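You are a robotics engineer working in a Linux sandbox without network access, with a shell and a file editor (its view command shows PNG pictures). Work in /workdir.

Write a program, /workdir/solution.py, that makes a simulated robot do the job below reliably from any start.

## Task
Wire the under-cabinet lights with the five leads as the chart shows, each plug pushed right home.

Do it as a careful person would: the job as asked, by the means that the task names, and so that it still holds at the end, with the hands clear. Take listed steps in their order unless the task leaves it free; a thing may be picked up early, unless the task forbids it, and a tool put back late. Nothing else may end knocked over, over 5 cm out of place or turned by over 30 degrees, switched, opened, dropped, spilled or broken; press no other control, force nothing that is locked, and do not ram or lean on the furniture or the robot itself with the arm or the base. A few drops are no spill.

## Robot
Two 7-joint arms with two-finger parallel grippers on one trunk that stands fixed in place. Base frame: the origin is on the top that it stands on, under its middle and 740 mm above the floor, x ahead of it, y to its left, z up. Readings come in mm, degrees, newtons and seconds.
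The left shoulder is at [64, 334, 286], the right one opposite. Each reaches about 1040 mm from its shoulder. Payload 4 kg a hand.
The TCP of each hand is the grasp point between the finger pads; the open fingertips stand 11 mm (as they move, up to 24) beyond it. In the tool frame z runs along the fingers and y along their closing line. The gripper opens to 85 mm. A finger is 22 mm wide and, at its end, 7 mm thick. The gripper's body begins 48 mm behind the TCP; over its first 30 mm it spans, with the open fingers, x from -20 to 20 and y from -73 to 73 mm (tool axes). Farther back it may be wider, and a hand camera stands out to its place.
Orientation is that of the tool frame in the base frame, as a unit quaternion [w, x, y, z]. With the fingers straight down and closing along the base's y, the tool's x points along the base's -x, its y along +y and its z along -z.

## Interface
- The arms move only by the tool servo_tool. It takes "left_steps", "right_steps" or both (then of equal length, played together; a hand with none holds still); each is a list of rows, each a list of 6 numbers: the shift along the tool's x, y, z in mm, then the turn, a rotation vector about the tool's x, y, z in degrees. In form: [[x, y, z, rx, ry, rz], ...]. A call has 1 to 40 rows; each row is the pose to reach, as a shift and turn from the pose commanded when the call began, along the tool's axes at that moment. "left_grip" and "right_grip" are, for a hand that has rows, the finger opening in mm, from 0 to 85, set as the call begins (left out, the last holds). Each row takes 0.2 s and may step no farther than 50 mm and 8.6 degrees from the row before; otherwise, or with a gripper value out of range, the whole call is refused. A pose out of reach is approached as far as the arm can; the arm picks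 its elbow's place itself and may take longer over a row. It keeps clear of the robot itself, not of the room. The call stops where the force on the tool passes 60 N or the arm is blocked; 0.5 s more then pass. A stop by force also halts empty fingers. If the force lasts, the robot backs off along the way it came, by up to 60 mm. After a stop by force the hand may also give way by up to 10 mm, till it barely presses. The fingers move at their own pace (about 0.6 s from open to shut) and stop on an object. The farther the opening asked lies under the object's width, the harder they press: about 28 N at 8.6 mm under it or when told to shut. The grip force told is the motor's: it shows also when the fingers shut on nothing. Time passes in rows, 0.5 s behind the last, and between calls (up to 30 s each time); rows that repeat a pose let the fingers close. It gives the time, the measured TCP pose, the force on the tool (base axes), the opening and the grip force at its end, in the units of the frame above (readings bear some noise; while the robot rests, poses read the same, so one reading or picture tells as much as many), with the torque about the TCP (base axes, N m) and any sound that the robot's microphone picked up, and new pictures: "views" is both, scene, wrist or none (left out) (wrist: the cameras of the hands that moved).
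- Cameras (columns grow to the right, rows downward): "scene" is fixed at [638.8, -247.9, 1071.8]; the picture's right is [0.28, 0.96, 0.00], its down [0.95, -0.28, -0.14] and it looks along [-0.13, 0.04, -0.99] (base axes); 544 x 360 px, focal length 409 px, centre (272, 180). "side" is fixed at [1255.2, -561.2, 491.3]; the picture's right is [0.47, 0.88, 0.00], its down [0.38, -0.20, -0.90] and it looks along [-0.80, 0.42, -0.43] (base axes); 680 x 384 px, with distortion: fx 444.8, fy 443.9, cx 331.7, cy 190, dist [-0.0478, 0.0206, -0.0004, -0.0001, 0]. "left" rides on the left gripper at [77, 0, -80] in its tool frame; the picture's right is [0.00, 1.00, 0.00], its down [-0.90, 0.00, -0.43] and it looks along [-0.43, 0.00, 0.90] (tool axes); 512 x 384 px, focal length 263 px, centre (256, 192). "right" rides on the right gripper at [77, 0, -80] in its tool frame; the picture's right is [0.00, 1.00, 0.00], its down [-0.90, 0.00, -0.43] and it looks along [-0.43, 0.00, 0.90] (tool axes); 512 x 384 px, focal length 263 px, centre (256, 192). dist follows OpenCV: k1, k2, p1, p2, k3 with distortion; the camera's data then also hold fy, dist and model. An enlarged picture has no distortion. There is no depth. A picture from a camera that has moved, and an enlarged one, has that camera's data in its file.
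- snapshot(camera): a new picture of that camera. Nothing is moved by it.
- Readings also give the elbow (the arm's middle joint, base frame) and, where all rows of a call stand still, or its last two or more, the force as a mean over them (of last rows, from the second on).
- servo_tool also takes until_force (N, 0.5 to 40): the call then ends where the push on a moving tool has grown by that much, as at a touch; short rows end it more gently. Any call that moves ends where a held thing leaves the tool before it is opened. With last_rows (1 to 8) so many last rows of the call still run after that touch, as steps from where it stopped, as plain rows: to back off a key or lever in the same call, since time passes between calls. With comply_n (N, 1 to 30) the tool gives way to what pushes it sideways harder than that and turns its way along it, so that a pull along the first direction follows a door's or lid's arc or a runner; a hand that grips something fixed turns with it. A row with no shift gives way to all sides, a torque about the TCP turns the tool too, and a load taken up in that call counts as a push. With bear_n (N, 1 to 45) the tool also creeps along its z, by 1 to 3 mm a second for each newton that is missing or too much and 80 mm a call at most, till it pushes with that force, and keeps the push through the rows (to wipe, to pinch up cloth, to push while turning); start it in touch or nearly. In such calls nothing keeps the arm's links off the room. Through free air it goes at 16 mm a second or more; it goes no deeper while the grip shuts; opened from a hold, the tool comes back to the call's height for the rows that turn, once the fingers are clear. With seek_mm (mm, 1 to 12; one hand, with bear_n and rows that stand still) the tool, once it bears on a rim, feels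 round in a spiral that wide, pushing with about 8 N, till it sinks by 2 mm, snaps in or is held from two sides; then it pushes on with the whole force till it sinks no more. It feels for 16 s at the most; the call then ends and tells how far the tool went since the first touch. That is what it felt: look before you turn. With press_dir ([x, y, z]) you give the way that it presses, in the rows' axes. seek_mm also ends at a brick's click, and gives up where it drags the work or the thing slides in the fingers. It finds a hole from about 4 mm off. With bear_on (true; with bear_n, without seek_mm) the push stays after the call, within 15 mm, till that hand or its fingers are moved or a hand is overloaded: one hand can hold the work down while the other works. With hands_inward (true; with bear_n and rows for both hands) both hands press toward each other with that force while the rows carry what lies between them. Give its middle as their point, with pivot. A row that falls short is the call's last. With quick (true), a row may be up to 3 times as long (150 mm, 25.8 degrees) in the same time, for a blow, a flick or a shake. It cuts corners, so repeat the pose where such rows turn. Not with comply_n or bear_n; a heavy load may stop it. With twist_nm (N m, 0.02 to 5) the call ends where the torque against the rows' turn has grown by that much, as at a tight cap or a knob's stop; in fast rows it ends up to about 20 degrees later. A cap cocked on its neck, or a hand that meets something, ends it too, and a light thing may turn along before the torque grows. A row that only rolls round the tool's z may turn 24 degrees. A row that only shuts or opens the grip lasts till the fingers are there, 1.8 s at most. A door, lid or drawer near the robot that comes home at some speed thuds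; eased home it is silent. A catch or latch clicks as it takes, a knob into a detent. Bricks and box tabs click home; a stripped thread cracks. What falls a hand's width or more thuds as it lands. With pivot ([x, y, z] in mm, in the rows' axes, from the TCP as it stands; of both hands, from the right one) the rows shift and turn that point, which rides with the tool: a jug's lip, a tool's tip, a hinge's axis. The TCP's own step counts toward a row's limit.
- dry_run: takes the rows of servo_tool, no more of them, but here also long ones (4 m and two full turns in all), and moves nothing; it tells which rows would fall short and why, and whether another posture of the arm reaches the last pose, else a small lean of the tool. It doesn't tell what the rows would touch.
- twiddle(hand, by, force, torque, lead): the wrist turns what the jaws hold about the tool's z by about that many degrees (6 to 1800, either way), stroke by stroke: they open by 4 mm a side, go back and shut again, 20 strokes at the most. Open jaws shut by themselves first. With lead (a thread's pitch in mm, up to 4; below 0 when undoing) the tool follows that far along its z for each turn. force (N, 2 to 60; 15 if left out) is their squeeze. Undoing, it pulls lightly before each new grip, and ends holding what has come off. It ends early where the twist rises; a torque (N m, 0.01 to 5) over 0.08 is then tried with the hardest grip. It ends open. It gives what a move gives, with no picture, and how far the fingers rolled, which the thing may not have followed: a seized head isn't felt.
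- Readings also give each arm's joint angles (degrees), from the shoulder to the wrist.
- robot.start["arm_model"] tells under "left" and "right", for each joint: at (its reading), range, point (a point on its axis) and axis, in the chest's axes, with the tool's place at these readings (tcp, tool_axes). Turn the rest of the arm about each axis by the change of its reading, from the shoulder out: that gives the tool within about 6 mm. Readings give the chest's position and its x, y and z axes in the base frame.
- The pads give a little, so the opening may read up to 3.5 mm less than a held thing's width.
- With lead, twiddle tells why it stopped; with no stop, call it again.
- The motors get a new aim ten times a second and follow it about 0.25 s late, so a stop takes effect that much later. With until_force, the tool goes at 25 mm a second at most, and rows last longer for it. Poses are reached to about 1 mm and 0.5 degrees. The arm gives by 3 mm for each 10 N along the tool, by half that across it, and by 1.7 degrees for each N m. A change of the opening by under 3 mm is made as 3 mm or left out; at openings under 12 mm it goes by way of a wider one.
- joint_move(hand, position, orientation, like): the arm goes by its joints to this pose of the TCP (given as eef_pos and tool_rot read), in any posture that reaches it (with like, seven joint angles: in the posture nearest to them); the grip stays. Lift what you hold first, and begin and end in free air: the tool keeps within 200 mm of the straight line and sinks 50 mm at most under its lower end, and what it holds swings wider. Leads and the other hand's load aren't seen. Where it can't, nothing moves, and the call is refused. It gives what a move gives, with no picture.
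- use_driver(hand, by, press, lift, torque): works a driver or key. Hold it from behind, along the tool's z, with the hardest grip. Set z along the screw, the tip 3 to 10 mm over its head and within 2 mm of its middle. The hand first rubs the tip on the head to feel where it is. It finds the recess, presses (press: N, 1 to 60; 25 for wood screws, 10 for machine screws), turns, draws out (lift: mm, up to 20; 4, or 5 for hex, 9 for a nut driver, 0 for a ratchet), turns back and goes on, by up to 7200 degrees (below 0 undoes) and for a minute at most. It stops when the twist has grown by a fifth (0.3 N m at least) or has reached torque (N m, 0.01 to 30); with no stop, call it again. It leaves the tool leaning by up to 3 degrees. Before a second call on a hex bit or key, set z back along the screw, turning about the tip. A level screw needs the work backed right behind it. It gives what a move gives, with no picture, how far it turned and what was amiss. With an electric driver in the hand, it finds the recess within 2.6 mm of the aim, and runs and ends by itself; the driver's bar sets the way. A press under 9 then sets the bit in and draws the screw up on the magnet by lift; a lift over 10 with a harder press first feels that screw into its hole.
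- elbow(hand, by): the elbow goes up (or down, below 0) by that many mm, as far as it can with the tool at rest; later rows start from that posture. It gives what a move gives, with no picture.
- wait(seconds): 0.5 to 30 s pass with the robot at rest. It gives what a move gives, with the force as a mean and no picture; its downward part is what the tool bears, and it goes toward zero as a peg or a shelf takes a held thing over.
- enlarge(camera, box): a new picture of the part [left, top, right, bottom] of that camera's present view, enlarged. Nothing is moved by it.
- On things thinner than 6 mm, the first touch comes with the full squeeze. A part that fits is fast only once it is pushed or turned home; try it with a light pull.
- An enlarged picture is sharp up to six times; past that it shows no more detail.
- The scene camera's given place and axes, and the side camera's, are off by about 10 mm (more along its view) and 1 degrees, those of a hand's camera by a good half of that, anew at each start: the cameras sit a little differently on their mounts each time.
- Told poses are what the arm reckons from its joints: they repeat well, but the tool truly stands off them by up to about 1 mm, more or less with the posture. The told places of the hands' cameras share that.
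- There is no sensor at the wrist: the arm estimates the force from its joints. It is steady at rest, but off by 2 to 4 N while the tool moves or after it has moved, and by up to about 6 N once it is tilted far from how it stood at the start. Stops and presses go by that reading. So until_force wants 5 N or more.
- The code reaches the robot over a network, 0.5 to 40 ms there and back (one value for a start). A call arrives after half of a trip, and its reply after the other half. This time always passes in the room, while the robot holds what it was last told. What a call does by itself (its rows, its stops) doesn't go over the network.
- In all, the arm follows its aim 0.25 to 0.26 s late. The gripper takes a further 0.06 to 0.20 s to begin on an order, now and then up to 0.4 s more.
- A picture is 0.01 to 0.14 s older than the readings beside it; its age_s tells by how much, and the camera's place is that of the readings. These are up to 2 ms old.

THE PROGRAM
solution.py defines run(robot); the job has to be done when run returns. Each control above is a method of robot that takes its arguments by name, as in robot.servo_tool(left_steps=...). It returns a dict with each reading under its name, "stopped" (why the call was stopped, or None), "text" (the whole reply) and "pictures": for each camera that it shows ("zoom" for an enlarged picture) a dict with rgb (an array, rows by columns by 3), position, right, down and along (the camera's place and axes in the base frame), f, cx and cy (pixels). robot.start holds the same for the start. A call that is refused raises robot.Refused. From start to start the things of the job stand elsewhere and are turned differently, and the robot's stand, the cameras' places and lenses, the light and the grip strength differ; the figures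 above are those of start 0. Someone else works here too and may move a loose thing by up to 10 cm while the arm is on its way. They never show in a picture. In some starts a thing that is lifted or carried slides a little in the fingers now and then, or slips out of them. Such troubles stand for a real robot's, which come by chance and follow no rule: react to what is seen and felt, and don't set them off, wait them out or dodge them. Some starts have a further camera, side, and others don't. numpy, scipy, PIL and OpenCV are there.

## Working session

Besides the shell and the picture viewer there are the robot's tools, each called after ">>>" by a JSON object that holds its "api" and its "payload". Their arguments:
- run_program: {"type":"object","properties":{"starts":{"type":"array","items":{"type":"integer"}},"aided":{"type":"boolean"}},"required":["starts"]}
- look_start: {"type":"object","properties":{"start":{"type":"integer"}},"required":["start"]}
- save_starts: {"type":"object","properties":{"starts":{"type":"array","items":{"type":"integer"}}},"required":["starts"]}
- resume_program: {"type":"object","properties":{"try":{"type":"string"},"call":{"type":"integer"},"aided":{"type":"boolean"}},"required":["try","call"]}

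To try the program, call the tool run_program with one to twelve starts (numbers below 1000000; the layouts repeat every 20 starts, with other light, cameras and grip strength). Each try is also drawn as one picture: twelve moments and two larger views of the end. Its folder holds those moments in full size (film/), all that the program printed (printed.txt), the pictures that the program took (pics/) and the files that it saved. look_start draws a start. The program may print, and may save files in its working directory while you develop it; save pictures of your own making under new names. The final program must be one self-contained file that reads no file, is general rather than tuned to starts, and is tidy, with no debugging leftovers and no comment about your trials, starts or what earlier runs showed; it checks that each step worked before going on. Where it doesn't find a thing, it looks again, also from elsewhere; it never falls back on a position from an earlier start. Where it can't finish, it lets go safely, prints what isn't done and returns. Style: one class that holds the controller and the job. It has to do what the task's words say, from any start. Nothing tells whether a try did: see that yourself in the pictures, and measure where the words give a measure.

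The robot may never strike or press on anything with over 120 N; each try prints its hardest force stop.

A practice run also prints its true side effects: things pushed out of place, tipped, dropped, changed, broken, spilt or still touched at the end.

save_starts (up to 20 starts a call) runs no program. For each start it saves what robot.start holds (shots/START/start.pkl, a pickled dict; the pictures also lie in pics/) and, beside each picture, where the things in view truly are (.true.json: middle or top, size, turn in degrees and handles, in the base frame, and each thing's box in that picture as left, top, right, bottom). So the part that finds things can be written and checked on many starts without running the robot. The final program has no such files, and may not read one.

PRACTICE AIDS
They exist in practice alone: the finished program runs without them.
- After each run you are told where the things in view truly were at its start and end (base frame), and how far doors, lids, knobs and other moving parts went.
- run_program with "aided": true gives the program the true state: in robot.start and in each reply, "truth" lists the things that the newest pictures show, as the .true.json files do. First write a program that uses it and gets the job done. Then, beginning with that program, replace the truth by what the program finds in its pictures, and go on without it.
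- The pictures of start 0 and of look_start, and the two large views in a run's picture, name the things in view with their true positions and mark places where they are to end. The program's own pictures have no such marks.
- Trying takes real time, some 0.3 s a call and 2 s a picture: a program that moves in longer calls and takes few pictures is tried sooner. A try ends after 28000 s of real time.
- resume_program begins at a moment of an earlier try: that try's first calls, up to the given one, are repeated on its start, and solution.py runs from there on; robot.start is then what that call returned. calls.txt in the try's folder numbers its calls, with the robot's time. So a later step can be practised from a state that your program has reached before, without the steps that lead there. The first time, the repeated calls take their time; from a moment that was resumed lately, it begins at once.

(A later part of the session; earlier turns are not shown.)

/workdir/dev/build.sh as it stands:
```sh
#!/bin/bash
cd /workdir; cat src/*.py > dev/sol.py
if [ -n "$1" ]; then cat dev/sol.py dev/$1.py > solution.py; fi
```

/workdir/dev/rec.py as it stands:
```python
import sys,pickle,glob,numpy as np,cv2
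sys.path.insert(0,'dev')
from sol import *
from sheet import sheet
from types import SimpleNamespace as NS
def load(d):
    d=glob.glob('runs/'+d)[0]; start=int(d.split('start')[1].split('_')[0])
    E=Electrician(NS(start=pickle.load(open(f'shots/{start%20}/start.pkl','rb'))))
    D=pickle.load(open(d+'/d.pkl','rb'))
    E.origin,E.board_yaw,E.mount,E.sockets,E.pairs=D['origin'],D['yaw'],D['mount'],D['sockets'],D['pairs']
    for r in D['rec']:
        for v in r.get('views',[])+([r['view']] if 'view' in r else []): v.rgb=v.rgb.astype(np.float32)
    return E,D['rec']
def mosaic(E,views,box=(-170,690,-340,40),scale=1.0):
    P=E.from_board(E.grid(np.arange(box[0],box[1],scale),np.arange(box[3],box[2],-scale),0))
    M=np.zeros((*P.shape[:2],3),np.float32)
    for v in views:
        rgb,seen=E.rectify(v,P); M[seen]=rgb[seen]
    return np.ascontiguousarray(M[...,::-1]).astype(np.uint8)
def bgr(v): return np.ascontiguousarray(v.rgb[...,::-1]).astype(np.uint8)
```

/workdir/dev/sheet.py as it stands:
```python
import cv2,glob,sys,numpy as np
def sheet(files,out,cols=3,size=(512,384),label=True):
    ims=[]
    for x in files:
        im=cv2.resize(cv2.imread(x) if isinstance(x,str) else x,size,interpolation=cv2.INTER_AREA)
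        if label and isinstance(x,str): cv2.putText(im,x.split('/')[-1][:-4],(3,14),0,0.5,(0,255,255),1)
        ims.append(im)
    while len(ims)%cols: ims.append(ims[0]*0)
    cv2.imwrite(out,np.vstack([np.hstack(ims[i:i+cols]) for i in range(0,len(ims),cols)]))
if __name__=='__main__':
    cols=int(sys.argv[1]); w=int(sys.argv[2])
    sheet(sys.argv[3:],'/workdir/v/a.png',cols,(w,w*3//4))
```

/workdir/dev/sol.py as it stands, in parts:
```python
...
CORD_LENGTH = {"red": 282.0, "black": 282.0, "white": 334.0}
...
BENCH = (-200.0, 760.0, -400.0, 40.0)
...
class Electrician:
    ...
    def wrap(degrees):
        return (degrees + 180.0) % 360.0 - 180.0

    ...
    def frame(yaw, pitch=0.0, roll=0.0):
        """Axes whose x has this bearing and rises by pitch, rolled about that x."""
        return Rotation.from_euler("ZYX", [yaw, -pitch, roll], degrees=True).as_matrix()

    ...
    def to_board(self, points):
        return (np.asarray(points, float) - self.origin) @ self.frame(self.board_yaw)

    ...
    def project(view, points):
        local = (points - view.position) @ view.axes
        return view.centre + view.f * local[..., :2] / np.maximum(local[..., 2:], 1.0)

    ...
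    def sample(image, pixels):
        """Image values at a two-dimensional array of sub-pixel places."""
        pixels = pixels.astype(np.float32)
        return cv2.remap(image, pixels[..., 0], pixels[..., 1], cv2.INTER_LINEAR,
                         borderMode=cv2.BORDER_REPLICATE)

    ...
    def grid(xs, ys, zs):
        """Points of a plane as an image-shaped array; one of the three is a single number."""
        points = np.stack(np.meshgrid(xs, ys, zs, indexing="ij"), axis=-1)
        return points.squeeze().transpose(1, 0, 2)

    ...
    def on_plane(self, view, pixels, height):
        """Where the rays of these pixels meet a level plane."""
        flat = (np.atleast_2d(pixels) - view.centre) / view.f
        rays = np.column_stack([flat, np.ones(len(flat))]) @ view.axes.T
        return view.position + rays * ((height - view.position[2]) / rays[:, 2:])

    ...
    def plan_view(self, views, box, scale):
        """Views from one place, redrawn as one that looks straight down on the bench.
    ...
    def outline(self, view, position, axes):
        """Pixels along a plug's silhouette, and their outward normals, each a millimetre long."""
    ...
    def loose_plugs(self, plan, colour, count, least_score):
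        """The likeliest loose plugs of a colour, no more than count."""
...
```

View /workdir/v/a.png

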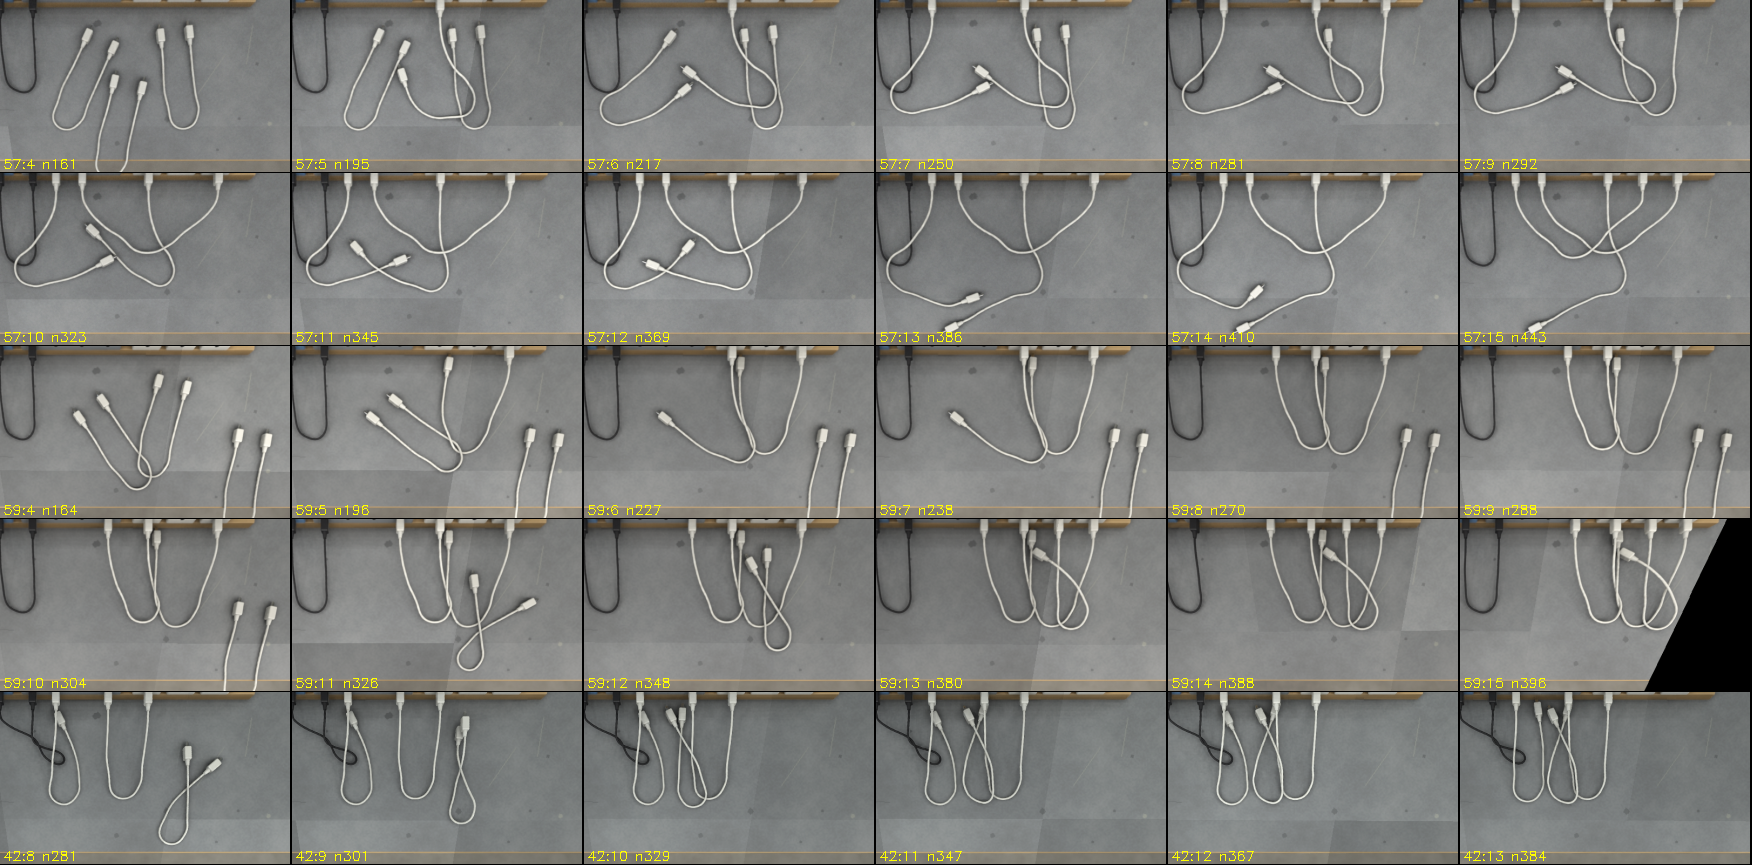

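```bash
cd /workdir && cat > dev/t_cand.py <<'EOF'
from rec import *
from multiprocessing import Pool
def feats(E,plan,p):
    tint=plan.tint[p.colour]; A=E.frame(p.yaw)
    top=E.project(plan,p.position+E.grid(np.arange(-10,10.1,1),np.arange(-4,4.1,1),6.0)@A.T)
    fill=E.sample(tint,top)
    pts,nor=E.outline(plan,p.position,A)
    e=np.mean([E.sample(tint,(pts-d*nor)[None])-E.sample(tint,(pts+d*nor)[None]) for d in (.5,1,1.8)],axis=(0,1))
    loc=(E.on_plane(plan,pts,6.5)-p.position)@A
    out=np.mean([E.sample(tint,(pts+d*nor)[None]) for d in (1.8,3)],axis=(0,1))
    front=loc[:,0]>9; 
    return [p.score,fill.mean(),np.percentile(fill,10),e[front].mean(),1-out[front].mean(),e[(loc[:,1]>0)&~front].mean(),e[(loc[:,1]<0)&~front].mean()]
def one(a):
    E,R=load(a); rows=[]
    for k,r in enumerate([r for r in R if r['kind']=='survey']):
        if a=='014_start41' and k>32 or a=='014_start45' and k>18: break
        E.seated=r['seated']; plan=E.plan_view(r['views'],BENCH,1.0); T=[t for t in r['truth'] if 'plug' in t['name']]
        for c in CORD_LENGTH:
            TT=[t for t in T if c in t['name'] and 0<t['centre'][2]<25]; n=len(TT)
            if not n: continue
            got=set()
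            for p in E.loose_plugs(plan,c,n+2,0.2):
                d=[np.linalg.norm((t['centre']-p.position)[:2]) for t in TT]; j=int(np.argmin(d))
                dy=abs(E.wrap(p.yaw-TT[j]['yaw']-90)); dy=min(dy,180-dy)
                lab=1 if d[j]<6.5 and dy<20 else 0 if d[j]>25 else 2
                if lab==1: got.add(j)
                rows.append((a[4:],k,c,lab,E.to_board(p.position)[:2].round(),feats(E,plan,p)))
            rows+=[(a[4:],k,c,-1,E.to_board(TT[j]['centre'])[:2].round(),None) for j in range(n) if j not in got]
    return rows
if __name__=='__main__':
    runs=[d[5:] for d in sorted(glob.glob('runs/01[24]_start*')) if d!='runs/012_start45']
    rows=sum(Pool(4).map(one,runs),[]); pickle.dump(rows,open('v/cand.pkl','wb'))
    np.set_printoptions(precision=2,suppress=True,linewidth=200)
    for c in CORD_LENGTH:
        for lab in (1,0,2):
            F=np.array([r[5] for r in rows if r[2]==c and r[3]==lab])
            if len(F): print(c,lab,len(F),*[f'p{q}'+str(np.percentile(F,q,axis=0)) for q in ((0,2,50) if lab==1 else (50,95,100))])
    print([(r[0][5:],r[1],r[2][0],r[4].tolist()) for r in rows if r[3]==-1][:60])
EOF
nproc; dev/build.sh; time python3 dev/t_cand.py
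```

```text
2
red 1 103 p0[0.7  1.   1.   0.71 1.   0.68 0.62] p2[0.71 1.   1.   0.73 1.   0.7  0.63] p50[0.75 1.   1.   0.79 1.   0.78 0.7 ]
black 1 85 p0[0.63 0.62 0.   0.6  0.83 0.52 0.56] p2[0.65 0.67 0.   0.6  0.84 0.57 0.63] p50[0.76 0.95 0.93 0.79 0.98 0.75 0.77]
black 0 2 p50[0.31 0.17 0.   0.19 0.89 0.62 0.1 ] p95[0.31 0.18 0.   0.2  0.9  0.63 0.1 ] p100[0.31 0.18 0.   0.2  0.9  0.63 0.1 ]
white 1 712 p0[ 0.28  0.22  0.   -0.08  0.48  0.08  0.12] p2[0.42 0.77 0.24 0.05 0.68 0.15 0.28] p50[0.61 1.   1.   0.75 1.   0.36 0.83]
white 0 285 p50[0.35 0.43 0.   0.18 0.78 0.41 0.26] p95[0.41 0.81 0.62 0.39 0.9  0.75 0.72] p100[0.47 0.88 0.72 0.54 1.   0.82 0.81]
white 2 35 p50[0.42 0.76 0.11 0.6  0.96 0.47 0.5 ] p95[0.7  1.   1.   0.91 1.   0.91 0.87] p100[0.76 1.   1.   0.93 1.   0.92 0.91]
[('41', 12, 'w', [274.0, -11.0]), ('41', 14, 'w', [274.0, -11.0]), ('41', 15, 'w', [274.0, -11.0]), ('41', 16, 'w', [252.0, -17.0]), ('41', 16, 'w', [274.0, -11.0]), ('41', 18, 'w', [274.0, -11.0]), ('41', 19, 'w', [274.0, -11.0]), ('41', 20, 'w', [252.0, -17.0]), ('41', 20, 'w', [274.0, -11.0]), ('41', 22, 'w', [274.0, -11.0]), ('41', 23, 'w', [274.0, -11.0]), ('41', 24, 'w', [252.0, -17.0]), ('41', 24, 'w', [274.0, -11.0]), ('41', 26, 'w', [274.0, -11.0]), ('41', 28, 'w', [274.0, -11.0]), ('41', 29, 'w', [274.0, -11.0]), ('41', 30, 'w', [252.0, -17.0]), ('41', 30, 'w', [274.0, -11.0]), ('41', 32, 'w', [274.0, -11.0]), ('41', 33, 'w', [274.0, -11.0]), ('41', 10, 'w', [406.0, -154.0]), ('41', 11, 'w', [406.0, -154.0]), ('41', 11, 'w', [411.0, -156.0]), ('41', 12, 'w', [406.0, -154.0]), ('41', 12, 'w', [411.0, -156.0]), ('41', 13, 'w', [406.0, -154.0]), ('41', 13, 'w', [411.0, -156.0]), ('41', 14, 'w', [406.0, -154.0]), ('41', 15, 'w', [406.0, -154.0]), ('41', 15, 'w', [411.0, -156.0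]), ('41', 16, 'w', [407.0, -153.0]), ('41', 16, 'w', [412.0, -156.0]), ('41', 17, 'w', [407.0, -153.0]), ('41', 17, 'w', [412.0, -156.0]), ('41', 18, 'w', [407.0, -153.0]), ('41', 18, 'w', [412.0, -156.0]), ('41', 19, 'w', [407.0, -153.0]), ('41', 19, 'w', [412.0, -156.0]), ('41', 20, 'w', [476.0, -85.0]), ('41', 20, 'w', [457.0, -89.0]), ('41', 21, 'w', [476.0, -85.0]), ('41', 21, 'w', [457.0, -88.0]), ('41', 22, 'w', [476.0, -85.0]), ('41', 22, 'w', [457.0, -88.0]), ('42', 9, 'w', [412.0, -53.0]), ('42', 9, 'w', [407.0, -63.0]), ('42', 12, 'w', [297.0, -19.0]), ('42', 13, 'w', [297.0, -20.0]), ('42', 14, 'w', [297.0, -20.0]), ('42', 15, 'w', [297.0, -20.0]), ('42', 16, 'w', [297.0, -21.0]), ('42', 17, 'w', [297.0, -21.0]), ('45', 7, 'w', [251.0, -51.0]), ('59', 13, 'w', [385.0, -19.0]), ('59', 16, 'w', [385.0, -19.0]), ('59', 18, 'w', [384.0, -20.0]), ('59', 20, 'w', [384.0, -20.0]), ('59', 21, 'w', [384.0, -20.0]), ('59', 29, 'w', [393.0, -84.0]), ('59', 29, 'w', [291.0, -42.0])]
real	1m12.776s
user	2m0.748s
sys	0m7.492s
```

```bash
cd /workdir && ls -la src dev | head -80 && wc -l src/*.py && cat src/00_head.py src/10_geom.py src/20_arm.py
```

```text
dev:
total 188
drwxr-xr-x 2 agent agent  4096 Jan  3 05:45 .
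drwxr-xr-x 9 agent agent  4096 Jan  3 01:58 ..
-rw-r--r-- 1 agent agent  1334 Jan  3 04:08 anom.py
-rw-r--r-- 1 agent agent  1809 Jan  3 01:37 ba0.py
-rw-r--r-- 1 agent agent   447 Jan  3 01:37 ba0_1.pkl
-rw-r--r-- 1 agent agent   447 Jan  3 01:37 ba0_10000.0.pkl
-rw-r--r-- 1 agent agent  1915 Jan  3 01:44 base.py
-rwxr-xr-x 1 agent agent   115 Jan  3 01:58 build.sh
-rw-r--r-- 1 agent agent   549 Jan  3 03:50 lay.py
-rw-r--r-- 1 agent agent  1246 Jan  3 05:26 mkres.py
-rw-r--r-- 1 agent agent  1113 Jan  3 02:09 mos0.py
-rw-r--r-- 1 agent agent   809 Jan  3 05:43 r_j.py
-rw-r--r-- 1 agent agent  1013 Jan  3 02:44 rec.py
-rw-r--r-- 1 agent agent  1401 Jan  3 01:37 rect0.py
-rw-r--r-- 1 agent agent   622 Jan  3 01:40 rect1.py
-rw-r--r-- 1 agent agent   436 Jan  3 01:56 rect2.py
-rw-r--r-- 1 agent agent   858 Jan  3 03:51 seq.py
-rw-r--r-- 1 agent agent   612 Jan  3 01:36 sheet.py
-rw-r--r-- 1 agent agent 77424 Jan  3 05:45 sol.py
-rw-r--r-- 1 agent agent   939 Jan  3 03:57 t45.py
-rw-r--r-- 1 agent agent   714 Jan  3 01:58 t_board.py
-rw-r--r-- 1 agent agent  2315 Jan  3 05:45 t_cand.py
-rw-r--r-- 1 agent agent   816 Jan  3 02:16 t_cords.py
-rw-r--r-- 1 agent agent  1047 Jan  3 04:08 t_plan.py
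-rw-r--r-- 1 agent agent   995 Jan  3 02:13 t_plugs.py
-rw-r--r-- 1 agent agent   591 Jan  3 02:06 x_cal.py
-rw-r--r-- 1 agent agent  5851 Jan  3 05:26 x_job.py
-rw-r--r-- 1 agent agent   903 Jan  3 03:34 x_push.py

src:
total 104
drwxr-xr-x 2 agent agent  4096 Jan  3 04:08 .
drwxr-xr-x 9 agent agent  4096 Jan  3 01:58 ..
-rw-r--r-- 1 agent agent  2897 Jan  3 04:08 00_head.py
-rw-r--r-- 1 agent agent  1483 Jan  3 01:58 10_geom.py
-rw-r--r-- 1 agent agent 10124 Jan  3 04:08 20_arm.py
-rw-r--r-- 1 agent agent  4062 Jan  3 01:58 30_cam.py
-rw-r--r-- 1 agent agent 11154 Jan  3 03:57 40_board.py
-rw-r--r-- 1 agent agent  8229 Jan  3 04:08 50_plugs.py
-rw-r--r-- 1 agent agent  7373 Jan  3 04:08 55_cords.py
-rw-r--r-- 1 agent agent  2708 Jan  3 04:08 60_survey.py
-rw-r--r-- 1 agent agent 13717 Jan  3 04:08 70_hands.py
-rw-r--r-- 1 agent agent  6241 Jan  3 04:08 75_room.py
-rw-r--r-- 1 agent agent  9436 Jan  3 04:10 80_job.py
   74 src/00_head.py
   40 src/10_geom.py
  197 src/20_arm.py
   82 src/30_cam.py
  203 src/40_board.py
  142 src/50_plugs.py
  133 src/55_cords.py
   49 src/60_survey.py
  278 src/70_hands.py
  111 src/75_room.py
  178 src/80_job.py
 1487 total
"""Wire the under-cabinet lights with the five leads, as the chart shows.

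The board is found in the pictures, and each hand camera is calibrated on its sockets. Then,
plug by plug: survey the leads from above, follow their cords, look closely at the plug, grip
it, carry it to its socket, push it home and check its seat.

Lengths are in mm, angles in degrees, forces in N. The board frame has its origin on the bench
under the driver's socket, u along the row of sockets, v into the sockets and z up. A plug's
frame has its origin in the middle of its body and x along its pin.
"""
import collections
import functools
import itertools
from types import SimpleNamespace

import cv2
import numpy as np
from scipy.optimize import least_squares
from scipy.spatial.transform import Rotation

HANDS = ("left", "right")
UP = np.array([0.0, 0.0, 1.0])

# The board: outline and box tops as (u0, u1, v0, v1), and the sockets' places along its front.
BOARD = (-67.0, 557.0, 0.0, 270.0)
BOARD_TOP, BOX_TOP, SOCKET_Z, LABEL_Z = 20.0, 58.0, 33.0, 50.5
SENSOR_BOX = (45.0, 129.0, 0.0, 60.0)
OTHER_BOXES = ((-29, 29, 0, 150), (144, 319, 0, 74), (340, 390, 0, 35), (400, 450, 0, 35),
               (460, 510, 0, 35))
SOCKET_U = np.array([0.0, 65.0, 109.0, 166.0, 206.0, 251.0, 296.0, 365.0, 425.0, 485.0])
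DRIVER_OUT, SENSOR_IN, SENSOR_OUT, CONTROLLER_IN = range(4)
ZONE_SOCKETS, LIGHT_SOCKETS = (4, 5, 6), (7, 8, 9)

# A plug along its own x, and the cord between the two plugs of a lead.
PIN_TIP, BODY_END, TAIL = 22.0, 12.0, -22.0
HALF_WIDTH, EDGE_RADIUS, CORD_RADIUS = 6.5, 2.0, 2.0
PLUG_SCORE, CORD_COST = 0.38, 150.0
CORD_LENGTH = {"red": 282.0, "black": 282.0, "white": 334.0}
PIN = PIN_TIP - BODY_END

# The part of the bench that is surveyed, and the part where plugs may be laid down.
BENCH = (-200.0, 760.0, -400.0, 40.0)
LAYING = (-100.0, 600.0, -235.0, -45.0)

# The gripper.
FINGER_REACH, FINGER_HALF_WIDTH, FINGER_THICKNESS, OPEN = 24.3, 11.0, 7.0, 21.0
GRIP_Z, HIGH_GRIP_Z, GRIP_BEHIND, HOVER_Z, EYE_Z, CARRY_Z = 26.0, 29.3, 3.0, 90.0, 188.0, 54.0
PUSH_LIMIT, ROUNDS = 46.0, 40


class Setback(Exception):
    """A step did not work; the job goes on from a fresh look."""


class Electrician:
    """Controller of both arms, and the wiring job."""

    def __init__(self, robot):
        self.robot = robot
        self.state = robot.start
        self.sounds = []
        self.command = {hand: self.measured(hand) for hand in HANDS}
        self.arm = {hand: self.arm_geometry(hand) for hand in HANDS}
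        self.mount = {hand: np.zeros(6) for hand in HANDS}
        self.sockets = {}
        self.origin, self.board_yaw = None, None
        self.pairs = []
        self.seated = {}
        self.plan, self.plugs = None, []
        self.doubts, self.beliefs = {}, {}
        self.held = None
        self.attempts, self.tries = [], collections.Counter()
        self.seats_in_doubt = False

    # ------------------------------------------------------------------ geometry

    @staticmethod
    def turn(axis, degrees):
        """Rotation matrix about a unit axis."""
        return Rotation.from_rotvec(np.radians(degrees) * np.asarray(axis, float)).as_matrix()

    @staticmethod
    def wrap(degrees):
        return (degrees + 180.0) % 360.0 - 180.0

    @staticmethod
    def bearing(vector):
        return float(np.degrees(np.arctan2(vector[1], vector[0])))

    @staticmethod
    def level(degrees):
        """Level unit vector with this bearing."""
        return np.array([np.cos(np.radians(degrees)), np.sin(np.radians(degrees)), 0.0])

    @staticmethod
    def frame(yaw, pitch=0.0, roll=0.0):
        """Axes whose x has this bearing and rises by pitch, rolled about that x."""
        return Rotation.from_euler("ZYX", [yaw, -pitch, roll], degrees=True).as_matrix()

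    def tool_axes(self, heading, pitch=0.0):
        """Fingers down, camera looking toward the heading, fingers swung forward by pitch."""
        return self.frame(heading, pitch) @ np.diag([-1.0, 1.0, -1.0])

    def from_board(self, points):
        return self.origin + np.asarray(points, float) @ self.frame(self.board_yaw).T

    def to_board(self, points):
        return (np.asarray(points, float) - self.origin) @ self.frame(self.board_yaw)

    @property
    def inward(self):
        """Bearing along which a plug goes into its socket."""
        return self.board_yaw + 90.0

    # ------------------------------------------------------------------ arms

    def arm_geometry(self, hand):
        model = self.robot.start["arm_model"][hand]
        points = np.array(model["point"])
        chest = np.array(self.robot.start["chest position"])
        shoulder, elbow, wrist = points[1], points[3], points[5]
        return SimpleNamespace(
            shoulder=chest + np.array([points[0][0], points[0][1], shoulder[2]]),
            upper=np.linalg.norm(elbow - shoulder), fore=np.linalg.norm(wrist - elbow),
            tool=np.linalg.norm(np.array(model["tcp"]) - wrist),
            roll_sign=np.sign(np.dot(model["axis"][6], -np.array(model["tool_axes"])[2])))

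    def measured(self, hand):
        w, x, y, z = self.state[hand + "_tool_rot"]
        return (np.array(self.state[hand + "_eef_pos"], float),
                Rotation.from_quat([x, y, z, w]).as_matrix())

    def opening(self, hand):
        return self.state[hand + "_gripper_width"]

    def force(self, hand):
        return np.array(self.state[hand + "_wrist_force"], float)

    def arm_coordinates(self, hand, pose):
        """Wrist radius, bearing and height, the tool's twist, and its lean in the arm's plane.

        The twist is the camera's heading from the arm's plane. The last joint's stop lies
        about where it is 0 or 360, so no turn passes there.
        """
        position, axes = pose
        arm = self.arm[hand]
        wrist = position - arm.tool * axes[:, 2] - arm.shoulder
        azimuth = self.bearing(wrist)
        swing = np.cross(-UP, axes[:, 2])
        size = np.linalg.norm(swing)
        lean = swing / max(size, 1e-9) * np.arctan2(size, -axes[2, 2])
        upright = Rotation.from_rotvec(-lean).as_matrix() @ axes
        twist = (self.bearing(-upright[:, 0]) - azimuth) % 360.0
        lean = np.degrees(self.frame(azimuth).T @ lean)
        return np.array([np.hypot(wrist[0], wrist[1]), azimuth, wrist[2], twist, *lean[:2]])

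    def reachable(self, hand, pose):
        """Whether the arm takes this pose with room to spare in elbow and wrist."""
        arm = self.arm[hand]
        radius, azimuth, height, twist, _, _ = self.arm_coordinates(hand, pose)
        span = np.hypot(radius, height)
        bend = (span ** 2 - arm.upper ** 2 - arm.fore ** 2) / (2 * arm.upper * arm.fore)
        if not np.cos(np.radians(139)) < bend < np.cos(np.radians(24)):
            return False
        dip = np.arccos((span ** 2 + arm.fore ** 2 - arm.upper ** 2) / (2 * span * arm.fore))
        slope = np.arctan2(height, radius) - dip
        forearm = self.level(azimuth) * np.cos(slope) + UP * np.sin(slope)
        wrist_bend = np.degrees(np.arccos(np.clip(forearm @ pose[1][:, 2], -1, 1)))
        return radius > 200 and abs(azimuth) < 110 and wrist_bend < 109 and 22 < twist < 338

    def within_reach(self, hand, pose, about, most=30, axis=None):
        """The pose leaned about a point by the least angle that the arm needs, or None."""
        if axis is None:
            axis = self.level(self.bearing(about - self.arm[hand].shoulder) + 90)
        for angle in sorted(range(-most, most + 1, 2), key=abs):
            lean = self.turn(axis, angle)
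            leaned = (about + lean @ (pose[0] - about), lean @ pose[1])
            if self.reachable(hand, leaned):
                return leaned
        return None

    def path(self, hand, start, goal, step, straight=False):
        """Poses from start to goal that keep off the wrist's stop.

        They swing round the shoulder, unless the way is to be straight.
        """
        a, b = self.arm_coordinates(hand, start), self.arm_coordinates(hand, goal)
        if start is self.command[hand]:
            joint = self.state[hand + "_joint angles"][6]
            by_joint = 180.0 + self.arm[hand].roll_sign * joint
            a[3] = by_joint + self.wrap(a[3] - by_joint)
        shoulder = self.arm[hand].shoulder
        first, last = (np.array([np.hypot(p[0], p[1]), self.bearing(p), p[2]])
                       for p in (start[0] - shoulder, goal[0] - shoulder))
        length = np.linalg.norm((last - first) * (1, np.radians(max(first[0], last[0])), 1))
        spin = (abs(b[1] + b[3] - a[1] - a[3]) + np.linalg.norm(b[4:] - a[4:])
                + 0.5 * abs(b[1] - a[1]) * (np.linalg.norm([a[4:], b[4:]]) > 2))
        count = int(max(1, np.ceil(length / step), np.ceil(spin / 7.5)))
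        poses = []
        for t in np.arange(1, count) / count:
            _, plane, _, twist, *lean = a + t * (b - a)
            lean = Rotation.from_rotvec(self.frame(plane) @ np.radians([*lean, 0.0]))
            radius, azimuth, height = first + t * (last - first)
            position = (start[0] + t * (goal[0] - start[0]) if straight
                        else shoulder + radius * self.level(azimuth) + height * UP)
            poses.append((position, lean.as_matrix() @ self.tool_axes(plane + twist)))
        return poses + [goal]

    def route(self, hand, goals, step, straight=False):
        """Poses from the present one by way of these."""
        starts = [self.command[hand], *goals]
        return [pose for start, goal in zip(starts, goals)
                for pose in self.path(hand, start, goal, step, straight)]

    def rows(self, hand, poses):
        """Poses as rows of servo_tool."""
        position, axes = self.command[hand]
        return [np.r_[axes.T @ (p - position),
                      Rotation.from_matrix(axes.T @ r).as_rotvec(degrees=True)].tolist()
                for p, r in poses]

    def servo(self, hand, poses, grip=None, **options):
        """Play poses, in as many calls as they need; return why it stopped, or None."""
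        while poses:
            rows = self.rows(hand, poses[:40])
            turns = [np.linalg.norm(row[3:]) < 170 for row in rows]
            rows = rows if all(turns) else rows[:turns.index(False)]
            arguments = {hand + "_steps": rows, **options}
            if grip is not None:
                arguments[hand + "_grip"] = float(grip)
            self.state = self.robot.servo_tool(**arguments)
            heard = [line for line in self.state["text"].splitlines() if line.startswith("heard")]
            self.sounds += heard
            self.seats_in_doubt |= any("pop" in sound for sound in heard)
            self.command[hand], poses = poses[len(rows) - 1], poses[len(rows):]
            if self.state["stopped"] or "bear_n" in options:
                self.command[hand] = self.measured(hand)
                return self.state["stopped"]
        return None

    def miss(self, hand, pose):
        """How far the tool is from a pose, in mm and in degrees."""
        position, axes = self.measured(hand)
        return (np.linalg.norm(position - pose[0]),
                np.degrees(Rotation.from_matrix(axes.T @ pose[1]).magnitude()))

    def go(self, hand, goals, step, straight=True, **options):
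        """One go by way of these poses; an arm that falls short goes on from where it is."""
        stopped = self.servo(hand, self.route(hand, goals, step, straight) + [goals[-1]], **options)
        off, angle = self.miss(hand, goals[-1])
        if off > 1.5 or angle > 0.6:
            self.command[hand] = self.measured(hand)
        return stopped

    def feel(self, hand, goal, force, step=5.0):
        """Go straight toward a pose till the force grows by so much; tell whether it did."""
        return self.go(hand, [goal], step, until_force=force) is not None

    def move(self, hand, *goals, step=40.0, straight=False, grip=None, within=None):
        """Go through free air by way of these poses, and end within so many mm of the last."""
        for _ in range(4):
            stopped = self.go(hand, goals, step, straight, grip=grip)
            if stopped:
                raise Setback(f"the {hand} arm {stopped}")
            off, angle = self.miss(hand, goals[-1])
            if off <= (within or 6.0) and angle <= (within or 6.0) / 2:
                return
            goals = goals[-1:]
        if within and (off > within + 2 or angle > 3):
            raise Setback(f"the {hand} arm fell {off:.0f} mm and {angle:.0f} degrees short")

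    def travel(self, hand, goal, grip=None, clearance=120.0, within=None):
        """Take an empty hand to a pose, staying above the board on the way."""
        goals = [(position + UP * (clearance - position[2]), axes)
                 for position, axes in (self.command[hand], goal) if position[2] < clearance]
        self.move(hand, *goals, goal, grip=grip, within=within)

    def feasible(self, hand, goals):
        """Whether the robot itself finds the way through these poses in reach."""
        poses = self.route(hand, goals, 200.0)
        poses = [pose for k, pose in enumerate(poses)
                 if k % 4 == 3 or any(pose is goal for goal in goals)]
        try:
            reply = self.robot.dry_run(**{hand + "_steps": self.rows(hand, poses[:40])})
        except self.robot.Refused:
            return True
        return "fall short" not in reply["text"]

    def grip(self, hand, width):
        self.servo(hand, [self.command[hand]] * 4, width)

    def park(self, hand):
        """Draw a hand in, high up, away from the leads but not toward the wall."""
        shoulder = self.arm[hand].shoulder
        work = self.from_board([(u, v, 0) for u in range(-100, 601, 100) for v in (0, -200)])

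        def merit(azimuth):
            spot = shoulder + 330 * self.level(azimuth)
            room = np.linalg.norm((work - spot)[:, :2], axis=1).min()
            return min(room, 330) - 3 * max(0, self.to_board(spot)[1] - 260) - 0.3 * abs(azimuth)

        azimuth = max(range(-60, 61, 5), key=merit)
        spot = shoulder + 330 * self.level(azimuth) + UP * (430 - shoulder[2])
        if np.linalg.norm(self.measured(hand)[0] - spot) > 20:
            heading = azimuth + np.clip((self.inward - azimuth) % 360, 60, 300)
            self.travel(hand, (spot, self.tool_axes(heading)), clearance=200)

    def take_turn(self, hand):
        """Leave the bench to this hand."""
        self.park(HANDS[1 - HANDS.index(hand)])
```

```bash
cd /workdir && cat src/30_cam.py src/40_board.py
```

```text
    # ------------------------------------------------------------------ cameras

    def make_view(self, picture, hand=None):
        """A picture with its camera; a hand camera's pose is put right by its calibration."""
        axes = np.column_stack([picture["right"], picture["down"], picture["along"]])
        view = SimpleNamespace(
            rgb=picture["rgb"].astype(np.float32), f=picture["f"], hand=hand,
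            centre=np.array([picture["cx"], picture["cy"]]) - 0.5, last_row=np.inf,
            told=(np.array(picture["position"], float), Rotation.from_matrix(axes).as_matrix()))
        return self.remount(view, self.mount[hand] if hand else np.zeros(6))

    @staticmethod
    def remount(view, error):
        position, axes = view.told
        view.position = position + axes @ error[:3]
        view.axes = axes @ Rotation.from_rotvec(error[3:], degrees=True).as_matrix()
        return view

    def look(self, hand, box=None):
        """A new picture of a hand camera, or of a part of its field."""
        if box is None:
            picture = self.robot.snapshot(camera=hand)["pictures"][hand]
        else:
            picture = self.robot.enlarge(camera=hand, box=[int(b) for b in box])["pictures"]["zoom"]
        view = self.make_view(picture, hand)
        position, axes = self.measured(hand)
        reach = np.interp(self.opening(hand), (30, 60, 85), (FINGER_REACH, 20.5, 11.5))
        fingertip = position + axes @ (FINGER_HALF_WIDTH + 2, 0, reach + 1)
        view.last_row = self.project(view, fingertip)[1]
        return view

    def look_at(self, hand, point, zoom):
        """An enlarged picture round a point."""
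        picture = self.robot.start["pictures"][hand]
        size = np.array(picture["rgb"].shape[1::-1])
        mounted = self.make_view(picture, hand)
        before = Rotation.from_quat(np.roll(self.robot.start[hand + "_tool_rot"], -1)).as_matrix()
        position, axes = self.measured(hand)
        carried = self.robot.start[hand + "_eef_pos"] + before @ axes.T @ (point - position)
        part = np.round(size / zoom)
        corner = np.clip(np.round(self.project(mounted, carried) - part / 2), 0, size - part)
        return self.look(hand, [*corner, *(corner + part)])

    @staticmethod
    def project(view, points):
        local = (points - view.position) @ view.axes
        return view.centre + view.f * local[..., :2] / np.maximum(local[..., 2:], 1.0)

    @staticmethod
    def sample(image, pixels):
        """Image values at a two-dimensional array of sub-pixel places."""
        pixels = pixels.astype(np.float32)
        return cv2.remap(image, pixels[..., 0], pixels[..., 1], cv2.INTER_LINEAR,
                         borderMode=cv2.BORDER_REPLICATE)

    @staticmethod
    def in_picture(view, pixels, margin=1.0):
        """Which places lie in the picture, and not where the fingers may be."""
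        rows, columns = view.rgb.shape[:2]
        return ((pixels[..., 0] >= margin) & (pixels[..., 0] <= columns - 1 - margin)
                & (pixels[..., 1] >= margin)
                & (pixels[..., 1] <= min(rows - 1, view.last_row) - margin))

    def rectify(self, view, points):
        """Colours of a grid of points, and which of them the picture shows."""
        pixels = self.project(view, points)
        return self.sample(view.rgb, pixels), self.in_picture(view, pixels)

    @staticmethod
    def grid(xs, ys, zs):
        """Points of a plane as an image-shaped array; one of the three is a single number."""
        points = np.stack(np.meshgrid(xs, ys, zs, indexing="ij"), axis=-1)
        return points.squeeze().transpose(1, 0, 2)

    def camera_pose(self, hand, eye, heading, pitch):
        """The tool pose that puts the hand camera at eye."""
        start = self.robot.start
        before = Rotation.from_quat(np.roll(start[hand + "_tool_rot"], -1)).as_matrix()
        offset = before.T @ (start["pictures"][hand]["position"] - start[hand + "_eef_pos"])
        axes = self.tool_axes(heading, pitch)
        return eye - axes @ offset, axes

    # ------------------------------------------------------------------ the board

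    def board_evidence(self, views, xs, ys):
        """Maps of wood at the board's height and of blue at the boxes' height."""
        maps = []
        for height, sign in ((BOARD_TOP, 1), (BOX_TOP, -1)):
            evidence = np.zeros((len(ys), len(xs)), np.float32)
            for view in views:
                rgb, seen = self.rectify(view, self.grid(xs, ys, height))
                warmth = (rgb[..., 0] - rgb[..., 2]) / (rgb.sum(axis=2) + 30)
                whole = view.rgb[::4, ::4]
                neutral = np.percentile((whole[..., 0] - whole[..., 2]) / (whole.sum(2) + 30), 35)
                tint = np.clip((sign * (warmth - neutral) - 0.07) / 0.05, 0, 1)
                evidence = np.maximum(evidence, tint * seen)
            maps.append(evidence.astype(np.float32))
        return maps

    def match_board(self, views, xs, ys, yaws):
        """The board's best place among these, as (score from 0 to 1, origin, yaw)."""
        wood, blue = self.board_evidence(views, xs, ys)
        pitch = xs[1] - xs[0]
        middle = np.array([np.mean(BOARD[:2]), np.mean(BOARD[2:]), 0])
        span = np.arange(-(400 // pitch), 400 // pitch + 1) * pitch
        best = (-np.inf, None, None)
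        for yaw in yaws:
            u, v, _ = np.moveaxis(self.grid(span, span, 0) @ self.frame(yaw) + middle, -1, 0)

            def inside(box, grow=0.0):
                depth = np.minimum.reduce([u - box[0], box[1] - u, v - box[2], box[3] - v])
                return np.clip((depth + grow) / pitch + 0.5, 0, 1)

            sensor = inside(SENSOR_BOX)
            bare = inside(BOARD) - sensor - sum(inside(box) for box in OTHER_BOXES)
            for_wood = (2 * bare - inside(BOARD, 40)) / bare.sum()
            for_blue = (2 * sensor - inside(SENSOR_BOX, 20)) / sensor.sum()
            score = sum(weight * cv2.filter2D(image, -1, kernel.astype(np.float32),
                                              borderType=cv2.BORDER_CONSTANT)
                        for weight, image, kernel in ((0.7, wood, for_wood), (0.3, blue, for_blue)))
            row, column = np.unravel_index(score.argmax(), score.shape)
            if score[row, column] > best[0]:
                origin = np.array([xs[column], ys[row], 0]) - self.frame(yaw) @ middle
                best = (float(score[row, column]), origin, float(yaw))
        return best

    def locate_board(self, views):
        """Place the board from these views; tell whether it shows well enough."""
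        _, origin, yaw = self.match_board(views, np.arange(-200.0, 1201, 10),
                                          np.arange(-800.0, 801, 10), range(0, 360, 4))
        x, y, _ = origin + self.frame(yaw) @ (np.mean(BOARD[:2]), np.mean(BOARD[2:]), 0)
        near = np.arange(-420.0, 421, 3)
        score, self.origin, self.board_yaw = self.match_board(
            views, x + near, y + near, yaw + np.arange(-4, 4.1, 0.5))
        return score > 0.4

    def find_board(self):
        """Find the board roughly from afar, then from above with a hand camera."""
        pictures = self.robot.start["pictures"]
        if not self.locate_board([self.make_view(pictures[name]) for name in ("scene", *HANDS)]):
            views = []
            for hand in HANDS:
                shoulder = self.arm[hand].shoulder
                spot = shoulder + 330 * self.level(0) + UP * (430 - shoulder[2])
                self.travel(hand, (spot, self.tool_axes(-60 * np.sign(shoulder[1]))))
                views.append(self.look(hand))
            views.append(self.make_view(self.robot.snapshot(camera="scene")["pictures"]["scene"]))
            if not self.locate_board(views):
                raise Setback("the board is not to be seen")
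        rough = self.origin, self.board_yaw
        hand = self.bench_hands()[0]
        self.take_turn(hand)
        for u, height in ((245, 430), (180, 360), (300, 480)):
            eye = self.from_board((u, -50, height))
            pose = self.within_reach(hand, self.camera_pose(hand, eye, self.inward, 8), eye)
            if pose:
                self.travel(hand, pose, grip=OPEN)
                if self.locate_board([self.look(hand)]):
                    return
                self.origin, self.board_yaw = rough
        raise Setback("the board does not show from above")

    def bench_hands(self):
        """The hands, the one on the leads' side of the board first."""
        return sorted(HANDS, key=lambda hand: self.to_board(self.arm[hand].shoulder)[1])

    def dark_spots(self, view):
        """Pixels and strengths of the round dark spots on the boxes' front."""
        us, zs = np.arange(-45, 530, 0.5), np.arange(10, 58, 0.5)
        points = self.from_board(self.grid(us, 0, zs))
        rgb, seen = self.rectify(view, points)
        light = np.log(rgb.mean(axis=2) + 8)
        soft = cv2.GaussianBlur(light, (0, 0), 1.8)
        ring = [np.roll(soft, np.round(12 * self.level(a)[:2]).astype(int), (0, 1))
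                for a in range(0, 360, 30)]
        contrast = np.min(ring, axis=0) - cv2.GaussianBlur(light, (0, 0), 2.5)
        contrast *= cv2.erode(seen.astype(np.uint8), np.ones((25, 25), np.uint8), borderValue=0)
        peaks = (contrast > 0.15) & (contrast >= cv2.dilate(contrast, np.ones((13, 13), np.uint8)))
        spots = []
        for row, column in zip(*np.nonzero(peaks)):
            window = np.s_[row - 10:row + 11, column - 10:column + 11]
            weight = np.clip(soft[row, column] + 0.7 * contrast[row, column] - soft[window], 0, None)
            if weight.sum() > 0:
                centre = np.tensordot(weight, points[window], 2) / weight.sum()
                spots.append((*self.project(view, centre), min(contrast[row, column], 0.6)))
        return np.array(spots).reshape(-1, 3)

    def on_plane(self, view, pixels, height):
        """Where the rays of these pixels meet a level plane."""
        flat = (np.atleast_2d(pixels) - view.centre) / view.f
        rays = np.column_stack([flat, np.ones(len(flat))]) @ view.axes.T
        return view.position + rays * ((height - view.position[2]) / rays[:, 2:])

    def see_sockets(self, view):
        """Match the dark spots to the row of sockets: {socket: pixel}."""
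        spots = self.dark_spots(view)
        if len(spots) < 4:
            return {}
        places = self.to_board(self.on_plane(view, spots[:, :2], SOCKET_Z))[:, :2]
        anchors = [(place, u) for place in places for u in SOCKET_U
                   if np.hypot(place[0] - u, place[1]) < 26]
        best, found = 0.0, {}
        for (place, u), slope, scale in itertools.product(
                anchors, np.arange(-0.04, 0.041, 0.01), np.arange(0.82, 1.19, 0.02)):
            row = place + scale * np.outer(SOCKET_U - u, (1, slope))
            gaps = np.linalg.norm(row[:, None] - places, axis=2)
            nearest, gap = gaps.argmin(axis=1), gaps.min(axis=1)
            score = np.sum(spots[nearest, 2] * np.exp(-(gap / 3) ** 2)) * (1 - abs(scale - 1) / 2)
            if score > best:
                best = score
                found = {k: spots[nearest[k], :2] for k in range(len(row)) if gap[k] < 4.0}
        return found if len(found) >= 4 else {}

    def adjust(self, hand, sightings):
        """Fit the camera's mount, the board and its sockets to all sightings of one hand."""
        def sockets(x):
            nominal = np.column_stack([SOCKET_U, 0 * SOCKET_U, SOCKET_Z + 0 * SOCKET_U])
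            return (nominal + x[9:].reshape(-1, 3)) @ self.frame(x[8]).T + (x[6], x[7], 0)

        def errors(x):
            places = sockets(x)
            seen = [(self.project(self.remount(view, x[:6]), places[list(found)])
                     - np.array(list(found.values()))).ravel() / 0.25 for view, found in sightings]
            return np.concatenate([*seen, x[:3] / (4, 4, 10), x[3:6] / 0.7, x[9:] / 0.35])

        guess = np.r_[self.mount[hand], self.origin[:2], self.board_yaw, np.zeros(30)]
        fit = least_squares(errors, least_squares(errors, guess).x, loss="soft_l1")
        self.mount[hand], self.sockets[hand] = fit.x[:6], sockets(fit.x)
        self.origin, self.board_yaw = np.array([*fit.x[6:8], 0.0]), fit.x[8]
        return 0.25 * np.median(np.abs(errors(fit.x)[:-36]))

    def calibrate(self, hand):
        """Look at the sockets from several sides; return the views."""
        self.take_turn(hand)
        shots = ((250, 0, 52, 160), (425, 0, 48, 165), (340, -28, 36, 200), (150, 28, 38, 190),
                 (60, -12, 52, 160), (100, 20, 45, 150), (200, -25, 45, 170), (400, 20, 42, 190))
        sightings, error = [], np.inf
        for u, swing, slant, distance in shots:
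            target = self.from_board((u, 0, SOCKET_Z))
            heading = self.inward + swing
            eye = target + self.frame(heading, slant) @ (0, 0, distance)
            pose = self.within_reach(hand, self.camera_pose(hand, eye, heading, slant - 14), target, 20)
            if pose is None:
                continue
            self.travel(hand, pose, grip=OPEN, clearance=110)
            view = self.look(hand)
            found = self.see_sockets(view)
            if found:
                sightings.append((view, found))
                error = self.adjust(hand, sightings)
            if len(sightings) >= 5 and error < 0.4:
                break
        if len(sightings) < 3 or error > 0.8:
            self.sockets.pop(hand, None)
            raise Setback(f"the {hand} camera does not make out the sockets")
        return [view for view, _ in sightings]

    def label(self, views, socket, scale=1.0, margin=0.0):
        """The ink of the name over a socket, from the view that faces it best."""
        across = np.arange(-20 - margin, 20.1 + margin, 0.4) * scale
        up = np.arange(-6 - margin, 6.1 + margin, 0.4) * scale
        points = self.from_board(self.grid(SOCKET_U[socket] + across, 0, LABEL_Z + up))
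        middle = points.mean(axis=(0, 1))

        def detail(view):
            ray = middle - view.position
            shown = self.in_picture(view, self.project(view, points)).all()
            return shown * (ray @ self.level(self.inward)) / np.linalg.norm(ray) ** 3

        rgb, _ = self.rectify(max(views, key=detail), points)
        light = np.log(rgb.mean(axis=2) + 8)
        return cv2.GaussianBlur(light, (0, 0), 1.2) - cv2.GaussianBlur(light, (0, 0), sigmaX=8, sigmaY=0.1)

    def read_names(self, views):
        """Pair each zone of the controller with the light that bears the same name."""
        def likeness(zone, light):
            name = self.label(views, zone)
            return max(cv2.matchTemplate(self.label(views, light, scale, 1.6), name,
                                         cv2.TM_CCOEFF_NORMED).max()
                       for scale in np.arange(0.76, 1.33, 0.03))

        alike = {pair: likeness(*pair) for pair in itertools.product(ZONE_SOCKETS, LIGHT_SOCKETS)}
        pairings = [list(zip(ZONE_SOCKETS, order)) for order in itertools.permutations(LIGHT_SOCKETS)]
        return max(pairings, key=lambda pairing: sum(alike[pair] for pair in pairing))
```

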